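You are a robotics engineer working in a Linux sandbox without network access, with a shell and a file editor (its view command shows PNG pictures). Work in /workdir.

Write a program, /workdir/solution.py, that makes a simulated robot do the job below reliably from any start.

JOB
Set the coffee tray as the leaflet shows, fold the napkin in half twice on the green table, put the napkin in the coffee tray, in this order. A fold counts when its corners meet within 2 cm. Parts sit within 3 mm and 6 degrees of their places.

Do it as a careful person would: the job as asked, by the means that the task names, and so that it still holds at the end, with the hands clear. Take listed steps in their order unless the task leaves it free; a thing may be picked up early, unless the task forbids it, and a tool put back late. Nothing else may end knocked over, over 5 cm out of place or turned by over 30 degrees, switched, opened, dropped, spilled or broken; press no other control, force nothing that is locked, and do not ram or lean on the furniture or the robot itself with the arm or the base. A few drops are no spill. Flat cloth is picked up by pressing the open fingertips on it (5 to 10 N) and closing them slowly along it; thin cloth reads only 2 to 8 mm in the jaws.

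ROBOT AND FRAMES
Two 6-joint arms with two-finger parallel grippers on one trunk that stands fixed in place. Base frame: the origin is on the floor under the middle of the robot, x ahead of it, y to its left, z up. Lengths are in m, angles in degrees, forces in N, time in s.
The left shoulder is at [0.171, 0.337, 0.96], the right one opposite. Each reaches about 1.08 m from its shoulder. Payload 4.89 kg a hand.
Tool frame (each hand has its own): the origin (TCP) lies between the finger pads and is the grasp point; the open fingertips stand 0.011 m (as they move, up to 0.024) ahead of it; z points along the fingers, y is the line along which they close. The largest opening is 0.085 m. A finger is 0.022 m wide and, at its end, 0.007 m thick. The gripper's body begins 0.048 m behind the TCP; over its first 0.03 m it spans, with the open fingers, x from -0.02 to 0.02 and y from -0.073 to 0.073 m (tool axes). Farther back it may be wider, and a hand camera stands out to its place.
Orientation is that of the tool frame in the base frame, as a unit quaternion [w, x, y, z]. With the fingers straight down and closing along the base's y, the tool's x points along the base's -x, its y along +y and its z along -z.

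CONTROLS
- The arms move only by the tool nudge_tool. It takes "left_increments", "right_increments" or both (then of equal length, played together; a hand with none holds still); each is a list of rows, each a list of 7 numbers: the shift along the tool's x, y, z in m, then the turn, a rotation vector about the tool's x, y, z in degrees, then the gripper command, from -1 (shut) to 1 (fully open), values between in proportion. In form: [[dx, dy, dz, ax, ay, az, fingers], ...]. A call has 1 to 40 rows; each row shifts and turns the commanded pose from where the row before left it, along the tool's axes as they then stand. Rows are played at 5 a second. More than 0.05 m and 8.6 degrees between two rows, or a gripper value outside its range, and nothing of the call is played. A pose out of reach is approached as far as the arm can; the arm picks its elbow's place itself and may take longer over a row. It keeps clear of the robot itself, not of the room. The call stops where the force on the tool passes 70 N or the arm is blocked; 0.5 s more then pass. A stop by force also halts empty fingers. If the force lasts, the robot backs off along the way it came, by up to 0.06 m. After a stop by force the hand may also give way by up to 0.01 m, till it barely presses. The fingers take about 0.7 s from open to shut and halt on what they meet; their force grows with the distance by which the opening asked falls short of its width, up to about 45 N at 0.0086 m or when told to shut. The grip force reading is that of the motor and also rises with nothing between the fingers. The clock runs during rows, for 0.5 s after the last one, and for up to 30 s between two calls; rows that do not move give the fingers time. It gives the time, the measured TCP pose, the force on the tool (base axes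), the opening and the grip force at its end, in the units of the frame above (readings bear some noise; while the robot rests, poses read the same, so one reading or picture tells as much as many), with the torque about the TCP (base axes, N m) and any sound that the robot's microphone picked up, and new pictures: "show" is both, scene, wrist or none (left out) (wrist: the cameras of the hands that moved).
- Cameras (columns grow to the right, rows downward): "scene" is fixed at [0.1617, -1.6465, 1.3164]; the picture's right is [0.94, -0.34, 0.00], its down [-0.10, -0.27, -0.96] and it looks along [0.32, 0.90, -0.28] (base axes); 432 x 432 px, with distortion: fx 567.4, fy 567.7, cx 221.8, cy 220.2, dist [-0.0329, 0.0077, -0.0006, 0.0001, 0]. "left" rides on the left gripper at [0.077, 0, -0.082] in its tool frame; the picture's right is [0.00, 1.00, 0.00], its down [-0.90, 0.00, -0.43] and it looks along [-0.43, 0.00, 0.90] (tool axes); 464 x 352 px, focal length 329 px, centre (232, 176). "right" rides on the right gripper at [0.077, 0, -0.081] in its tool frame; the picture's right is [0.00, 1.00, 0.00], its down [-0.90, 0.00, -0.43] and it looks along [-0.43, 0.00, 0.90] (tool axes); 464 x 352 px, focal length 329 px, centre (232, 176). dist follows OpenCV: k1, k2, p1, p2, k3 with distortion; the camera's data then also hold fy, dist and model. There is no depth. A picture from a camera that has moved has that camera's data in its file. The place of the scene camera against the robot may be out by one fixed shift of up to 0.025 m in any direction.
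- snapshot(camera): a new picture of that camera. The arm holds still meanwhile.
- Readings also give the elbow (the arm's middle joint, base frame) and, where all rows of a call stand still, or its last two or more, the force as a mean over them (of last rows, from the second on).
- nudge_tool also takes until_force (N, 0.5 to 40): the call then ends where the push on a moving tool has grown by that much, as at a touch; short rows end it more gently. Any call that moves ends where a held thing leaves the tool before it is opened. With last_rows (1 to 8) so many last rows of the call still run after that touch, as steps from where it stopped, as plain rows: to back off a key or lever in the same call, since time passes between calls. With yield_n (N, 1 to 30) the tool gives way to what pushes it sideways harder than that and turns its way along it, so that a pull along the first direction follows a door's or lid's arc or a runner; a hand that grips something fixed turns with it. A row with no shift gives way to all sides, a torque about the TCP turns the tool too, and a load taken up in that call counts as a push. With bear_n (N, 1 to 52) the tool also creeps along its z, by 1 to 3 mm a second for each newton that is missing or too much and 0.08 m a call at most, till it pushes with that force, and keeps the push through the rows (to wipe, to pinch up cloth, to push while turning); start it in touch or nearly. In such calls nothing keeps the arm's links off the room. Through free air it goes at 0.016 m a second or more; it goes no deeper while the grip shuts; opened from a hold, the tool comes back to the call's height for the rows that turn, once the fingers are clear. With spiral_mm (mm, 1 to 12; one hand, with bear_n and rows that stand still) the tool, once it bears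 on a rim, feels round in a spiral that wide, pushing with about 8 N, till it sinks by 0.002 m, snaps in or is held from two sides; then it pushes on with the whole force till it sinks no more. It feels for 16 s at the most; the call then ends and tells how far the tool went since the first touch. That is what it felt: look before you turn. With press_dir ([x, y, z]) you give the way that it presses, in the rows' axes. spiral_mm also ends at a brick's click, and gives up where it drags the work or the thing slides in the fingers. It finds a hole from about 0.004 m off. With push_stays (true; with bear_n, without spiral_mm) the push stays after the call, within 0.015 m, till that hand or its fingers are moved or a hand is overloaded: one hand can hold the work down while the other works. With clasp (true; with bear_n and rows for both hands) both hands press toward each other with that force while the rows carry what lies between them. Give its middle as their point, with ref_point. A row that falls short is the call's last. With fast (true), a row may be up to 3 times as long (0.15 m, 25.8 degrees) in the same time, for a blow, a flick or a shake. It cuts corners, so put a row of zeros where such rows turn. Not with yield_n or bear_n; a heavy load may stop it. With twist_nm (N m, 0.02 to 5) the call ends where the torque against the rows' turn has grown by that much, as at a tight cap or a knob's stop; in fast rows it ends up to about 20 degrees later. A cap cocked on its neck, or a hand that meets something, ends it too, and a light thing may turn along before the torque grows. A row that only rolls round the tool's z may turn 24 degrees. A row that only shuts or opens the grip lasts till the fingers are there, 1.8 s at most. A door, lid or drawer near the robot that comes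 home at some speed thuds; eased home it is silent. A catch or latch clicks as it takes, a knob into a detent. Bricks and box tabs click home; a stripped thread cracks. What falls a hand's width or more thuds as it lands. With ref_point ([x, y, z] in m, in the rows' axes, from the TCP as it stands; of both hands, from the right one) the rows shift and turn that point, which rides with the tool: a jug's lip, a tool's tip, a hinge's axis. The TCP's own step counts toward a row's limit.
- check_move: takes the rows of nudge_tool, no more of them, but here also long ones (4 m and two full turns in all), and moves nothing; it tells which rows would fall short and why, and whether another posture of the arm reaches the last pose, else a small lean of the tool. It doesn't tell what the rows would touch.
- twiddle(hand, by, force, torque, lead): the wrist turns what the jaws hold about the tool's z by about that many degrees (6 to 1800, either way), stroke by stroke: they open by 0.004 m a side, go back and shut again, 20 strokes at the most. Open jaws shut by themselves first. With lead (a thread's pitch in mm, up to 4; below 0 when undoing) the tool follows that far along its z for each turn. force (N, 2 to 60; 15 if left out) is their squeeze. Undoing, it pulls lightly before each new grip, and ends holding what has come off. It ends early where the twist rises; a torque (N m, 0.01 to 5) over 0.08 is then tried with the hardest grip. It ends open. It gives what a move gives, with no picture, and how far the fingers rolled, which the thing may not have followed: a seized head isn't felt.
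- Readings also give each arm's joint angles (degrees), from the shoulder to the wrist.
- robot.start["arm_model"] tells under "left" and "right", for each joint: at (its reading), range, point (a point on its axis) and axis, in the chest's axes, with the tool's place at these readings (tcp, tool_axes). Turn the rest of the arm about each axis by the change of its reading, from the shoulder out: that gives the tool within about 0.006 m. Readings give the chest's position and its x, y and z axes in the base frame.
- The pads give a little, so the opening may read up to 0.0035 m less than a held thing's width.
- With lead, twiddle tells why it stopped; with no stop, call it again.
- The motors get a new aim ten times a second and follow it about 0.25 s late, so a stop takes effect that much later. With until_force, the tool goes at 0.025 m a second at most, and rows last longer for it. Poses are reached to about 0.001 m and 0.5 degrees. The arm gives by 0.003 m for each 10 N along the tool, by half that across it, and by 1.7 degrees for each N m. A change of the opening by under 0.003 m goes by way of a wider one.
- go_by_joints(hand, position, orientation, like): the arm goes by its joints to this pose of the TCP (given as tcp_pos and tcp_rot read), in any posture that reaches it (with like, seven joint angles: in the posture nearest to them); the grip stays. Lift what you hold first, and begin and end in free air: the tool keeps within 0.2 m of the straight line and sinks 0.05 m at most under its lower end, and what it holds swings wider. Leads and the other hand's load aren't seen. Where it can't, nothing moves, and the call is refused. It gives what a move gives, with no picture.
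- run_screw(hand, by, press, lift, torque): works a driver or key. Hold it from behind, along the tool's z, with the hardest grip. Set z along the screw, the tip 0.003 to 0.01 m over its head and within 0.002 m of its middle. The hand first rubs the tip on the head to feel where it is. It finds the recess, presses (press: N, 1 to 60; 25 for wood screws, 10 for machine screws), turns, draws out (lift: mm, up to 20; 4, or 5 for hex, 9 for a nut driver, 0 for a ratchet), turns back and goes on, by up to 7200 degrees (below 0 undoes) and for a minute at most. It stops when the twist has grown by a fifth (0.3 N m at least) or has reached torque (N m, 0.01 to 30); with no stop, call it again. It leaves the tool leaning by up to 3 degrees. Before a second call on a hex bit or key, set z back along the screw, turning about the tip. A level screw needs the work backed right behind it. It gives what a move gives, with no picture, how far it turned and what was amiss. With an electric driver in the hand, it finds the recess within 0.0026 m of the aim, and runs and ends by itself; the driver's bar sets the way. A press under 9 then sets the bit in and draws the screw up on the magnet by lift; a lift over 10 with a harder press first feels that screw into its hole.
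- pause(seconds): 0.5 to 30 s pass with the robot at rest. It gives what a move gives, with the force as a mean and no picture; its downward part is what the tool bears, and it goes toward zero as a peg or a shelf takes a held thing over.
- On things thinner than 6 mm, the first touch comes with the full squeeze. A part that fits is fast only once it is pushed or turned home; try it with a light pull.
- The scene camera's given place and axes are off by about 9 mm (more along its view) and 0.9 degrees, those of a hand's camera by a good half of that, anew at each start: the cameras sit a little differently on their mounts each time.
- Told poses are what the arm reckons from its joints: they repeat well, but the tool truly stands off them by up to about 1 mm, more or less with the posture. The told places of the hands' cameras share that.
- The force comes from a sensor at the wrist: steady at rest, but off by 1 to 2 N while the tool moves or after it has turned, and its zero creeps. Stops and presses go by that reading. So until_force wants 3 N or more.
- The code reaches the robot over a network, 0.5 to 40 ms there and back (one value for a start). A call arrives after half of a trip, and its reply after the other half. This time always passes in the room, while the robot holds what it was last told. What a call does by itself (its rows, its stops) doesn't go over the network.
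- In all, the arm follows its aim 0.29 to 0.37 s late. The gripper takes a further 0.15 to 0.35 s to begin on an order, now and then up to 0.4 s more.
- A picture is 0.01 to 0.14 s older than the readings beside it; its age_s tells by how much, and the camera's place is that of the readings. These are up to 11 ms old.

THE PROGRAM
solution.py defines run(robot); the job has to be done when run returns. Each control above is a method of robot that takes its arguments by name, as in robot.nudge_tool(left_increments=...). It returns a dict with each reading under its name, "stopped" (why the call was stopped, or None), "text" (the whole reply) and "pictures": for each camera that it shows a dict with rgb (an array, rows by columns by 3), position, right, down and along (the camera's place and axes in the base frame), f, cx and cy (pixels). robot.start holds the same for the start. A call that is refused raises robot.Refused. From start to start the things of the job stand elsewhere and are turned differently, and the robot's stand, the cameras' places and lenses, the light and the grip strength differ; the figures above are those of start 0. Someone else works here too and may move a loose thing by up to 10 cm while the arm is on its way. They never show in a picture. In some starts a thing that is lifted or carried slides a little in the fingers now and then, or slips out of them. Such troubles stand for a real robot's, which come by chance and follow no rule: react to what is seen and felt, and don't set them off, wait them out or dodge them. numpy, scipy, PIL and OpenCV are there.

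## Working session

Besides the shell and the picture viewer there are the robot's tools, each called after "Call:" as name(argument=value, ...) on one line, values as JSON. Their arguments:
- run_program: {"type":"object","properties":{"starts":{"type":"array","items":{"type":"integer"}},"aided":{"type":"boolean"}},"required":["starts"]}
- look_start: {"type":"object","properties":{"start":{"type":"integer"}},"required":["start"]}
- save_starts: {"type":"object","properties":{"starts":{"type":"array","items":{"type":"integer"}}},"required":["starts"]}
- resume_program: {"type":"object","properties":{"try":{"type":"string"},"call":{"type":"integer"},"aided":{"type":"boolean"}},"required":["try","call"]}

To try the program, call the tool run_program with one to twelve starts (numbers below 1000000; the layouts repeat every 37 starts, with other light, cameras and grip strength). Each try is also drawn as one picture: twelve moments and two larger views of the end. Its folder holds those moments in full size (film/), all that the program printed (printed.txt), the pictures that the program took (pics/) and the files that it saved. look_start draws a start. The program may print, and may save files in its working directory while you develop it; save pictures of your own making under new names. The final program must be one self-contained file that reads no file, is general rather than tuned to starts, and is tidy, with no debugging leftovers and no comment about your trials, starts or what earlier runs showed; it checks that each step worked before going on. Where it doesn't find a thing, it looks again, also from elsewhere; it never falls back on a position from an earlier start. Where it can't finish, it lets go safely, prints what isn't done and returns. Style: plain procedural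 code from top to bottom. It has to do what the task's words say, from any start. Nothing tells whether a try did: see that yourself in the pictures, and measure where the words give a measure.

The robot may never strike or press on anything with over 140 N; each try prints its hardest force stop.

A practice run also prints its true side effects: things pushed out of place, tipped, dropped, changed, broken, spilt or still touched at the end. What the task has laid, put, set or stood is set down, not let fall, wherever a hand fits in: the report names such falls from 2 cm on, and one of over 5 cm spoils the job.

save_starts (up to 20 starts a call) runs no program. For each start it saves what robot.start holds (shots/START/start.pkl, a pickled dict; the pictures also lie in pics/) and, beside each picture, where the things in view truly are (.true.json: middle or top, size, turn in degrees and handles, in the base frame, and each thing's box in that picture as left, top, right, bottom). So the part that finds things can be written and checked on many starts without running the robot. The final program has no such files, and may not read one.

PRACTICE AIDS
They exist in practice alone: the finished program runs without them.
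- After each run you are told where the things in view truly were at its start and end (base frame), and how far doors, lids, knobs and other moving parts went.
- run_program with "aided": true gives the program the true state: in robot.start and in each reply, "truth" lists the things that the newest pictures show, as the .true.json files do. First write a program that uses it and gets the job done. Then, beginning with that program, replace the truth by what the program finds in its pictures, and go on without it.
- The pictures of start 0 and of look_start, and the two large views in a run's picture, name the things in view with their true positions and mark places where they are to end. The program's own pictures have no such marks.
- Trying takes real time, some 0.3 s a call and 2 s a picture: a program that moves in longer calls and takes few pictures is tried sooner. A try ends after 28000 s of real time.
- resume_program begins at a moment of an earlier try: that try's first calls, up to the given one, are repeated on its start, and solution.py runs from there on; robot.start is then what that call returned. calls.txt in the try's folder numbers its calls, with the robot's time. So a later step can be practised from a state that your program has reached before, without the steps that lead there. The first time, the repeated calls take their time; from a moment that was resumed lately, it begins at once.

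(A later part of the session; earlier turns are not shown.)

```bash
cd /workdir; for s in 1 12 14 26 8 21; do echo == $s; grep -E "RES (CASE|ERR|LOST|OUTCOME|fallen|righting|forgot|found again|   stood|   fallen)" runs/035_start$s/log.txt | sed -e "s/np.float64//g; s/array//g; s/'merit': ([0-9.e-]*), //" | cut -c5-210; done
```

```text
== 1
CASE beaker right 44 [0.744, -0.47, 0.758] [0.799, -0.475, 0.77] 90
fallen beaker [ 0.8027 -0.476   0.77  ] [ 0.7983 -0.4755  0.7715] [ 0.998  -0.0632  0.    ] 0.8709479
righting {'hand': 'right', 'position': ([ 0.8085, -0.4761,  0.7803]), 'lead': 0.008799999999999999, 'tilt': (90.0)}
   fallen gripped #60 w 0.0477 ([9.7, -0.5, 10.1], 90) 
   stood up #63 w 0.0477 ([9.4, -0.3, 9.9], 2) 
OUTCOME beaker [ 0.6687 -0.59    0.74  ] [0.67, -0.591, 0.768] 0 45
CASE carafe right 78 [0.719, -0.235, 0.758] [0.724, -0.153, 0.764] 90
fallen carafe [ 0.7227 -0.144   0.77  ] [ 0.7217 -0.1526  0.7634] [-0.0049  1.      0.    ] 0.44785753
righting {'hand': 'right', 'position': ([ 0.7217, -0.1547,  0.7714]), 'lead': 0.008799999999999999, 'tilt': (65.0)}
   fallen gripped #94 w 0.0462 ([-3.5, -0.4, 6.2], 91) 
   stood up #97 w 0.0462 ([-4.9, -0.5, 7.3], 5) 
OUTCOME carafe [ 0.6687 -0.15    0.74  ] [0.667, -0.151, 0.784] 1 41
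CASE beaker right 129 [0.844, -0.107, 0.74] [0.84, -0.122, 0.764] 90
fallen beaker [ 0.8347 -0.124   0.77  ] [ 0.8382 -0.1224  0.7647] [ 0.0033 -1.      0.    ] 0.52334195
righting {'hand': 'right', 'position': ([ 0.8382, -0.1364,  0.7727]), 'lead': 0.008799999999999999, 'tilt': (65.0)}
   fallen gripped #145 w 0.0462 ([9.2, 0.6, 14.0], 90) 
   stood up #149 w 0.0462 ([9.0, -0.6, 15.6], 3) 
OUTCOME beaker [ 0.6687 -0.06    0.74  ] [0.671, -0.06, 0.769] 2 47
CASE sugar pot right 164 [0.804, -0.007, 0.74] [0.802, -0.001, 0.764] 90
fallen sugar pot [0.8067 0.     0.77  ] [0.8039 0.0007 0.7631] [-0.4458  0.8951  0.    ] 0.5071319
righting {'hand': 'left', 'position': ([0.7972, 0.0141, 0.771 ]), 'lead': 0.008799999999999999, 'tilt': (65.0)}
   fallen gripped #181 w 0.0462 ([12.3, -0.2, 13.7], 90) 
   stood up #185 w 0.0462 ([11.8, 0.2, 13.3], 0) 
OUTCOME sugar pot [0.6687 0.03   0.74  ] [0.669, 0.03, 0.764] 1 49
found again beaker 0.8953854227937107 [0.7389 0.4389 0.74  ]
== 12
CASE beaker right 44 [0.751, -0.285, 0.758] [0.743, -0.258, 0.781] 49
found again beaker 0.6770765089819294 [ 0.7353 -0.2727  0.758 ]
fallen beaker [ 0.7353 -0.2727  0.758 ] [ 0.7463 -0.2572  0.7818] [-0.1768  0.6997  0.6922] 0.64796257
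righting {'hand': 'right', 'position': ([ 0.7435, -0.2465,  0.7969]), 'lead': 0.008799999999999999, 'tilt': (21.196812948984608)}
   fallen gripped #58 w 0.0467 ([3.9, 1.4, 19.3], 50) 
   stood up #61 w 0.0464 ([4.6, 0.0, 19.1], 2) 
OUTCOME beaker [ 0.6167 -0.17    0.74  ] [0.615, -0.17, 0.769] 1 35
found again carafe 0.8363802027927821 [0.6394 0.2483 0.74  ]
CASE beaker right 97 [0.782, -0.114, 0.74] [0.787, -0.126, 0.764] 90
fallen beaker [ 0.7947 -0.132   0.77  ] [ 0.7899 -0.1273  0.7652] [ 0.4944 -0.8692  0.    ] 0.53437537
righting {'hand': 'right', 'position': ([ 0.7968, -0.1394,  0.7732]), 'lead': 0.008799999999999999, 'tilt': (65.0)}
   fallen gripped #113 w 0.0464 ([10.5, -1.2, 15.1], 90) 
   stood up #116 w 0.0464 ([10.4, 0.3, 14.5], 0) 
OUTCOME beaker [ 0.6167 -0.08    0.74  ] [0.618, -0.081, 0.769] 1 44
CASE sugar pot left 132 [0.742, -0.014, 0.74] [0.762, -0.015, 0.764] 90
fallen sugar pot [ 0.7707 -0.02    0.77  ] [ 0.7653 -0.0147  0.7642] [0.5736 0.8192 0.    ] 0.58741415
righting {'hand': 'right', 'position': ([ 0.773 , -0.0036,  0.7727]), 'lead': 0.008799999999999999, 'tilt': (75.0)}
   fallen gripped #149 w 0.0464 ([12.3, 0.2, 12.6], 90) 
   stood up #152 w 0.0464 ([12.2, -0.3, 11.8], 0) 
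OUTCOME sugar pot [0.6167 0.01   0.74  ] [0.617, 0.01, 0.764] 1 52
ERR IndexError('list index out of range')
== 14
CASE carafe right 44 [0.738, -0.335, 0.758] [0.769, -0.294, 0.782] 87
fallen carafe [ 0.7772 -0.288   0.77  ] [ 0.7678 -0.2939  0.7812] [0.692  0.7219 0.    ] 0.42721996
righting {'hand': 'right', 'position': ([ 0.7664, -0.2954,  0.7892]), 'lead': 0.008799999999999999, 'tilt': (65.0)}
   fallen gripped #60 w 0.0464 ([-7.2, 0.5, 5.9], 90) 
   stood up #63 w 0.0464 ([-6.7, 0.7, 5.8], 0) 
OUTCOME carafe [ 0.6192 -0.22    0.74  ] [0.619, -0.219, 0.784] 2 42
CASE beaker right 78 [0.669, -0.286, 0.758] [0.666, -0.234, 0.764] 90
fallen beaker [ 0.6572 -0.24    0.77  ] [ 0.6649 -0.2339  0.7646] [0.1058 0.9944 0.    ] 0.4556881
ERR RuntimeError('the fallen beaker cannot be reached')
CASE beaker right 99 [0.79, -0.153, 0.74] [0.792, -0.168, 0.764] 90
fallen beaker [ 0.6612 -0.244   0.77  ] [ 0.6644 -0.2341  0.7655] [0.1213 0.9926 0.    ] 0.44265628
ERR RuntimeError('the fallen beaker cannot be reached')
ERR RuntimeError('a move was cut short: stopped in row 9 (left hand): the held thing left the tool; the commanded pose is now the measured one')
ERR IndexError('list index out of range')
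== 26
CASE carafe right 46 [0.733, -0.328, 0.758] [0.768, -0.311, 0.784] 65
fallen carafe [ 0.7459 -0.32    0.77  ] [ 0.7671 -0.3095  0.7849] [0.7138 0.4466 0.5395] 0.47214493
righting {'hand': 'right', 'position': ([ 0.7662, -0.3101,  0.7897]), 'lead': 0.008799999999999999, 'tilt': (32.35329161795544)}
   fallen gripped #62 w 0.0473 ([-2.2, -0.1, 5.4], 66) 
   stood up #65 w 0.0473 ([-2.6, -0.5, 5.4], 8) 
OUTCOME carafe [ 0.6159 -0.22    0.74  ] [0.61, -0.221, 0.783] 0 38
CASE beaker right 82 [0.667, -0.425, 0.758] [0.655, -0.432, 0.78] 25
found again beaker 0.8679675859787203 [ 0.6436 -0.4368  0.758 ]
fallen beaker [ 0.6436 -0.4368  0.758 ] [ 0.6551 -0.43    0.783 ] [-0.4227 -0.2208  0.8789] 0.5730724
righting {'hand': 'right', 'position': ([ 0.6475, -0.434 ,  0.8   ]), 'lead': 0.008799999999999999, 'tilt': (3.4842285429088484)}
   fallen gripped #96 w 0.0476 ([-0.6, 0.1, 20.8], 24) 
   stood up #100 w 0.0476 ([-0.8, 0.2, 21.7], 3) 
OUTCOME beaker [ 0.6159 -0.13    0.74  ] [0.619, -0.131, 0.768] 1 43
CASE sugar pot right 115 [0.8, -0.165, 0.74] [0.799, -0.172, 0.764] 90
fallen sugar pot [ 0.8059 -0.18    0.77  ] [ 0.7979 -0.1704  0.7635] [ 0.2845 -0.9587  0.    ] 0.57034767
righting {'hand': 'right', 'position': ([ 0.8021, -0.1847,  0.7714]), 'lead': 0.008799999999999999, 'tilt': (65.0)}
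   fallen gripped #131 w 0.0465 ([8.7, -0.2, 12.3], 90) 
   stood up #134 w 0.0465 ([9.2, -0.4, 13.3], 1) 
OUTCOME sugar pot [ 0.6159 -0.04    0.74  ] [0.616, -0.04, 0.763] 1 44
CASE beaker left 150 [0.76, -0.065, 0.74] [0.759, -0.062, 0.764] 90
fallen beaker [ 0.9699 -0.016   0.77  ] [ 1.0024 -0.0173  0.76  ] [-0.1486  0.9889  0.    ] 0.38929844
fallen beaker [ 0.7539 -0.06    0.77  ] [ 0.7573 -0.0595  0.7647] [-0.2062  0.9785  0.    ] 0.5839281
righting {'hand': 'right', 'position': ([ 0.7544, -0.0458,  0.7726]), 'lead': 0.008799999999999999, 'tilt': (65.0)}
   fallen gripped #173 w 0.0469 ([12.0, 0.1, 15.4], 90) 
   stood up #176 w 0.0469 ([11.7, -1.0, 15.4], 1) 
OUTCOME beaker [0.6159 0.05   0.74  ] [0.617, 0.05, 0.768] 1 64
found again beaker 0.8589419100321068 [0.9615 0.1292 0.74  ]
== 8
CASE sugar pot right 44 [0.8, -0.159, 0.758] [0.8, -0.159, 0.781] 0
found again sugar pot 0.8122904134748324 [ 0.8007 -0.1583  0.758 ]
fallen sugar pot [ 0.8007 -0.1583  0.758 ] [ 0.8019 -0.1578  0.7812] [-0.0494 -0.0411  0.9979] 0.4379771
OUTCOME sugar pot [ 0.8007 -0.1583  0.758 ] [0.8, -0.159, 0.781] 0 13
CASE beaker right 65 [0.719, -0.28, 0.758] [0.692, -0.285, 0.781] 45
found again beaker 0.7648940767435003 [ 0.6775 -0.2855  0.758 ]
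fallen beaker [ 0.6775 -0.2855  0.758 ] [ 0.6924 -0.2839  0.7831] [-0.7122 -0.1704  0.681 ] 0.5572838
righting {'hand': 'right', 'position': ([ 0.6815, -0.2865,  0.798 ]), 'lead': 0.008799999999999999, 'tilt': (22.079222869197515)}
   fallen gripped #79 w 0.0467 ([3.5, -0.5, 20.4], 44) 
   stood up #82 w 0.0467 ([3.8, -0.3, 19.1], 0) 
OUTCOME beaker [ 0.6674 -0.49    0.74  ] [0.668, -0.49, 0.768] 0 42
ERR IndexError('list index out of range')
CASE beaker left 121 [0.806, 0.087, 0.74] [0.806, 0.09, 0.764] 90
fallen beaker [0.8014 0.092  0.77  ] [0.8047 0.0868 0.7646] [-0.3943 -0.919   0.    ] 0.55514365
righting {'hand': 'left', 'position': ([0.7992, 0.074 , 0.7726]), 'lead': 0.008799999999999999, 'tilt': (65.0)}
   fallen gripped #137 w 0.0467 ([12.2, 0.7, 15.5], 90) 
   stood up #140 w 0.0464 ([10.0, 0.7, 15.0], 1) 
OUTCOME beaker [0.6674 0.09   0.74  ] [0.67, 0.091, 0.769] 1 43
CASE beaker left 155 [0.846, 0.207, 0.74] [0.842, 0.203, 0.764] 90
fallen beaker [0.8414 0.208  0.77  ] [0.8422 0.2008 0.7645] [0.2064 0.9785 0.    ] 0.645484
righting {'hand': 'left', 'position': ([0.845 , 0.2145, 0.7725]), 'lead': 0.008799999999999999, 'tilt': (65.0)}
   fallen gripped #171 w 0.0464 ([7.1, -0.2, 12.4], 91) 
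   stood up #175 w 0.0464 ([8.1, 0.8, 12.6], 1) 
OUTCOME beaker [0.6674 0.34   0.74  ] [0.668, 0.341, 0.768] 0 44
== 21
CASE carafe right 59 [0.733, -0.169, 0.758] [0.763, -0.179, 0.781] 72
fallen carafe [ 0.7752 -0.18    0.77  ] [ 0.764  -0.1798  0.7805] [ 0.8734 -0.3534  0.335 ] 0.5039688
righting {'hand': 'right', 'position': ([ 0.7624, -0.1791,  0.7866]), 'lead': 0.008799999999999999, 'tilt': (45.42472915576761)}
   fallen gripped #75 w 0.048 ([-3.2, -0.4, 4.6], 72) 
   stood up #78 w 0.048 ([-2.5, -0.1, 4.7], 2) 
OUTCOME carafe [ 0.6172 -0.07    0.74  ] [0.614, -0.069, 0.783] 0 42
CASE beaker right 93 [0.67, -0.135, 0.758] [0.659, -0.085, 0.764] 90
fallen beaker [ 0.6552 -0.088   0.77  ] [ 0.6606 -0.0843  0.764 ] [0.16   0.9871 0.    ] 0.4963561
ERR RuntimeError('the fallen beaker cannot be reached')
ERR IndexError('list index out of range')
CASE sugar pot left 138 [0.798, 0.108, 0.74] [0.814, 0.137, 0.764] 0
found again sugar pot 0.6954818974721619 [0.8129 0.1367 0.74  ]
OUTCOME sugar pot [0.8129 0.1367 0.74  ] [0.814, 0.137, 0.764] 0 2
CASE beaker left 153 [0.838, 0.228, 0.74] [0.841, 0.209, 0.765] 88
fallen beaker [0.8392 0.212  0.77  ] [0.8396 0.2073 0.7649] [-0.1016 -0.9948  0.    ] 0.5836189
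righting {'hand': 'left', 'position': ([0.8382, 0.1934, 0.7729]), 'lead': 0.008799999999999999, 'tilt': (65.0)}
   fallen gripped #169 w 0.0475 ([10.7, -0.4, 14.7], 88) 
   stood up #172 w 0.0475 ([10.5, 0.2, 14.1], 2) 
OUTCOME beaker [0.6172 0.14   0.74  ] [0.618, 0.14, 0.768] 0 46
```

```bash
cd /workdir && ls && ls src dev && wc -l src/* && cat dev/build.py
```

```text
dev
pics
runs
shots
solution.py
src
src_031
start0
dev:
build.py
cal.py
cases.py
crop.py
dbg.py
ds.pkl
fall.py
ids.txt
lib0.py
lib1.py
lib2.py
lib3.py
m.png
m2.png
meas.py
mont.py
mounts020.pkl
off.py
pd.pkl
pv.py
r19.pkl
resume.txt
sheet.py
sheet0.png
sheet1.png
sheet2.png
show.sh
src_v1
t1.py
t10.py
t11.py
t12.py
t13.py
t14.py
t15.py
t16.py
t17.py
t18.py
t19.py
t2.py
t20.py
t21.py
t22.py
t23.py
t3.py
t30.py
t31.py
t32.py
t33.py
t4.py
t5.py
t6.py
t7.py
t8.py
t9.py
u.py
x_clamp.py
x_clamp2.py
x_cloth.py
x_drop.py
x_fall.py
x_fall2.py
x_pinch.py
x_slip.py

src:
a_core.py
b_vision.py
c_survey.py
d_parts.py
d_right.py
e_cloth.py
z_main.py
  259 src/a_core.py
  360 src/b_vision.py
  111 src/c_survey.py
  297 src/d_parts.py
   84 src/d_right.py
  302 src/e_cloth.py
   55 src/z_main.py
 1468 total
import sys,glob,re
# build.py [dbg] [extra files]: writes solution.py
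dbg='dbg' in sys.argv[1:]
src=''.join(open(f).read() for f in sorted(glob.glob('/workdir/src/*.py')))
if dbg:
    src+=open('/workdir/dev/dbg.py').read()
    for f in sys.argv[2:]: src+='\n'+open(f).read()
else: src=''.join(l for l in src.splitlines(True) if '#DBG' not in l)
open('/workdir/solution.py','w').write(src); compile(src,'solution.py','exec'); print(len(src.splitlines()),'lines')
```

```bash
cd /workdir && cat src/a_core.py
```

```text
"""Set the coffee tray, fold the napkin twice and lay it in the tray.

Lengths are in metres and angles in degrees, in the robot's base frame.
"""
from itertools import product

import cv2
import numpy as np
from scipy.optimize import least_squares
from scipy.spatial.transform import Rotation

EX, EY, EZ = np.eye(3)
RING = np.array([(np.cos(angle), np.sin(angle), 0) for angle in np.radians(np.arange(0, 360, 5))])
SIDE = {"left": 1, "right": -1}
OTHER = {"left": "right", "right": "left"}
SHOULDER = {hand: np.array([0.06, 0.42 * side, 0.96]) for hand, side in SIDE.items()}
WRIST_LENGTH = 0.242
OPEN = 0.085
REACH = 0.80
CAMERA_PLACE = np.array([0.077, 0.0, -0.082])
CAMERA_ALONG = np.array([-0.43, 0.0, 0.903])

TABLE_Z = 0.74
CLOTH_Z = 0.7412
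TRAY_FLOOR_Z = 0.746
TRAY_TOP_Z = 0.758
TRAVEL_Z = 0.89

# The tray in its own frame.
TRAY_HALF = np.array([0.138, 0.143])
RECESS = np.array([0.031, -0.031])
RECESS_HALF = np.array([0.098, 0.103])
POCKET_RADIUS = 0.025

# The leaflet's steps: the part, its place in the tray and the height of its foot there.
LEAFLET = [
    ("sugar pot", (0.075, 0.108), TRAY_FLOOR_Z),
    ("lid", (0.075, 0.108), TRAY_FLOOR_Z + 0.039),
    ("carafe", (-0.015, 0.108), TRAY_FLOOR_Z),
    ("beaker", (-0.103, 0.0947), TRAY_FLOOR_Z),
    ("beaker", (-0.103, 0.0), TRAY_FLOOR_Z),
    ("beaker", (-0.103, -0.0947), TRAY_FLOOR_Z),
]

# Each part: its colour, its height and the radius of its top; the width and height of the hold, and how far
# the fingertips reach past it; the opening at which the fingertips bear on its top.
PARTS = {
    "sugar pot": dict(colour="clay", height=0.0455, mouth=0.024, width=0.048, hold=0.034, past=0.012, press=0.036),
    "lid": dict(colour="clay", height=0.030, mouth=0.008, width=0.017, hold=0.024, past=0.006, press=0.0),
    "carafe": dict(colour="blue", height=0.0855, mouth=0.0175, width=0.048, hold=0.037, past=0.010, press=0.022),
    "beaker": dict(colour="white", height=0.0555, mouth=0.024, width=0.048, hold=0.038, past=0.015, press=0.036),
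}
PART_RADIUS = 0.0245
CARAFE_OUTLINE = [(0.0, 0.024), (0.045, 0.024), (0.072, 0.0155), (0.0855, 0.0175)]
CLEAR = 0.62

NAPKIN = 0.303
STRIP_LENGTH = 0.304
SQUARE_LENGTH = 0.145
PINCH = 0.046
OVERHANG = 0.025
SHORT = 0.004

state = {}


# ---------------------------------------------------------------- geometry

def norm(vector, axis=None):
    return np.linalg.norm(vector, axis=axis)


def unit(vectors):
    return vectors / np.maximum(norm(vectors, -1)[..., None], 1e-9)


def turn(axis, degrees):
    return Rotation.from_rotvec(np.radians(degrees) * np.asarray(axis, float)).as_matrix()


def heading(vector):
    return np.degrees(np.arctan2(vector[1], vector[0]))


def direction(degrees):
    return turn(EZ, degrees)[:, 0]


def at_height(point, z):
    return np.array([point[0], point[1], z])


def downward(yaw=0.0, tilt=0.0):
    """Fingers down, leaning toward the heading `yaw`; the camera sits behind them."""
    return turn(EZ, yaw) @ turn(EY, 180 - tilt)


def tip_lead(opening):
    """How far the fingertips stand ahead of the TCP."""
    return float(np.interp(opening, [0.02, 0.04, 0.06, OPEN], [0.024, 0.0222, 0.0187, 0.011]))


def tips_at(point, rotation, width):
    """The TCP's place when the lowest edge of the fingertips is at this point."""
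    return point - rotation[:, 2] * tip_lead(width) + 0.011 * rotation[:, 0] * np.clip(20 * rotation[2, 0], -1, 1)


def from_shoulder(hand, point):
    return heading(np.asarray(point)[:2] - SHOULDER[hand][:2])


def arm_heading(hand, position, rotation):
    """Where the arm's first joint points in a pose."""
    wrist = position - WRIST_LENGTH * rotation[:, 2] - SHOULDER[hand]
    return heading(wrist) + SIDE[hand] * np.degrees(np.arcsin(0.134 / max(norm(wrist[:2]), 0.135)))


def stretch(hand, position, rotation):
    """The span from shoulder to wrist that a pose asks of the arm."""
    outward = direction(arm_heading(hand, position, rotation))
    link = unit(np.cross(rotation[:, 2], np.cross(EZ, outward)))
    joint = position - WRIST_LENGTH * rotation[:, 2] - 0.1 * link - SHOULDER[hand]
    return np.hypot(joint @ outward, joint[2])


def yaw_of(hand, position, rotation):
    """The hand's heading in a pose, counted within the half turn that the wrist has to either side."""
    middle = arm_heading(hand, position, rotation)
    return middle + (heading(rotation[:, 2] * abs(rotation[2, 0]) - rotation[:, 0]) - middle + 180) % 360 - 180


def in_tray(place, z, tray=None):
    x, y, yaw = state["tray"] if tray is None else tray
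    return np.array([x, y, 0]) + turn(EZ, yaw) @ at_height(place, z)


def outside(points, middle, yaw, half):
    """How far points lie outside a turned rectangle; below zero inside it."""
    return (abs((points[..., :2] - middle[:2]) @ turn(EZ, yaw)[:2, :2]) - half).max(-1)


def off_tray(points):
    return outside(points, state["tray"], state["tray"][2], TRAY_HALF)


def on_ground(points):
    """The feet of parts that would stand at these points: on the table, on the tray or in the next place to fill."""
    in_recess = outside(points, in_tray(RECESS, 0), state["tray"][2], RECESS_HALF) < -0.015
    z = np.where(in_recess, TRAY_FLOOR_Z, np.where(off_tray(points) < 0, TRAY_TOP_Z, TABLE_Z))
    for _, place, level in LEAFLET[len(state["placed"]):][:1]:
        z = np.where(norm((points - in_tray(place, 0))[..., :2], -1) < 0.006, level, z)
    return np.concatenate([points[..., :2], z[..., None]], -1)


# ------------------------------------------------------------------ motion

def pose(hand):
    return state["pose"][hand]


def opening(hand):
    return state["reply"][hand + "_gripper_width"]


def take_reply(reply, asked):
    """Keep the newest readings and an estimate of each hand's commanded pose."""
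    state["reply"] = reply
    for hand in SIDE:
        position = np.array(reply[hand + "_tcp_pos"], float)
        rotation = Rotation.from_quat(np.roll(reply[hand + "_tcp_rot"], -1)).as_matrix()
        if hand in asked and not reply["stopped"]:
            shift = position - asked[hand][0]
            twist = Rotation.from_matrix(asked[hand][1].T @ rotation).as_rotvec()
            if norm(shift) < 0.0015 and norm(twist) < 0.012:
                position = asked[hand][0] + 0.35 * shift
                rotation = asked[hand][1] @ Rotation.from_rotvec(0.35 * twist).as_matrix()
        state["pose"][hand] = position, rotation


def play(paths, **options):
    """Run each hand through its list of (position, rotation, opening); tell why it stopped, if it did."""
    length = len(next(iter(paths.values())))
    for first in range(0, length, 38):
        rows, asked = {}, {}
        for hand, path in paths.items():
            position, rotation = pose(hand)
            rows[hand + "_increments"] = []
            for goal, aim, width in path[first:first + 38]:
                rows[hand + "_increments"].append([
                    *(rotation.T @ (goal - position)).tolist(),
                    *Rotation.from_matrix(rotation.T @ aim).as_rotvec(degrees=True).tolist(),
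                    float(np.clip(2 * width / OPEN - 1, -1, 1))])
                position, rotation = goal, aim
            asked[hand] = position, rotation
            state["grip"][hand] = width
        take_reply(state["robot"].nudge_tool(**rows, **options), asked)
        dbg_call(asked, options)  #DBG
        if state["reply"]["stopped"]:
            return state["reply"]["stopped"]
        if not options and any(norm(pose(hand)[0] - asked[hand][0]) > 0.015 for hand in paths):
            return "out of reach"
    return None


def line(start, end, count):
    """`count` even steps from one (position, rotation, opening) to another."""
    twist = Rotation.from_matrix(start[1].T @ end[1]).as_rotvec()
    return [(start[0] + (end[0] - start[0]) * t, start[1] @ Rotation.from_rotvec(twist * t).as_matrix(),
             start[2] + (end[2] - start[2]) * t) for t in np.arange(1, count + 1) / count]


def route(stops, step=0.04, swing=7.5, rows=1, hold=0):
    """Paths for the hands through their lists of stops; None keeps what the stop before had."""
    paths = {hand: [] for hand in stops}
    last = {hand: (*pose(hand), state["grip"][hand]) for hand in stops}
    for goals in zip(*stops.values()):
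        goals = {hand: tuple(old if new is None else np.asarray(new, float) for old, new in zip(last[hand], goal))
                 for hand, goal in zip(stops, goals)}
        count = rows
        for hand, goal in goals.items():
            angle = np.degrees(Rotation.from_matrix(last[hand][1].T @ goal[1]).magnitude())
            count = max(count, int(np.ceil(max(norm(goal[0] - last[hand][0]) / step, angle / swing))))
        for hand in stops:
            paths[hand] += line(last[hand], goals[hand], count)
        last = goals
    return {hand: path + path[-1:] * hold for hand, path in paths.items()}


def try_move(stops, step=0.04, swing=7.5, rows=1, hold=0, **options):
    return play(route(stops, step, swing, rows, hold), **options)


def move(stops, **options):
    stopped = try_move(stops, **options)
    if stopped:
        raise RuntimeError("a move was cut short: " + stopped)


def way_to(hand, position, rotation, width=None, over=TRAVEL_Z):
    """Stops that lead up over the things on the table, across and down, turning the wrist through its middle."""
    start = pose(hand)[0]
    first, last = (at_height(point, max(over, point[2])) for point in (start, position))
    yaws = yaw_of(hand, *pose(hand)), yaw_of(hand, position, rotation)
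    stops = [(first, None, None)] if start[2] < over - 0.002 else []
    if abs(yaws[0] - yaws[1]) > 150:
        stops.append(((first + last) / 2, downward(np.mean(yaws), 10), width))
    stops.append((last, rotation, width))
    if position[2] < over - 0.002:
        stops.append((position, None, None))
    return stops


def rest_place(hand):
    return np.array([0.5, 0.62 * SIDE[hand], 1.0])


def park(hand):
    if norm(pose(hand)[0] - rest_place(hand)) > 0.02:
        move({hand: way_to(hand, rest_place(hand), downward(), OPEN)}, step=0.048, swing=8.4)
```

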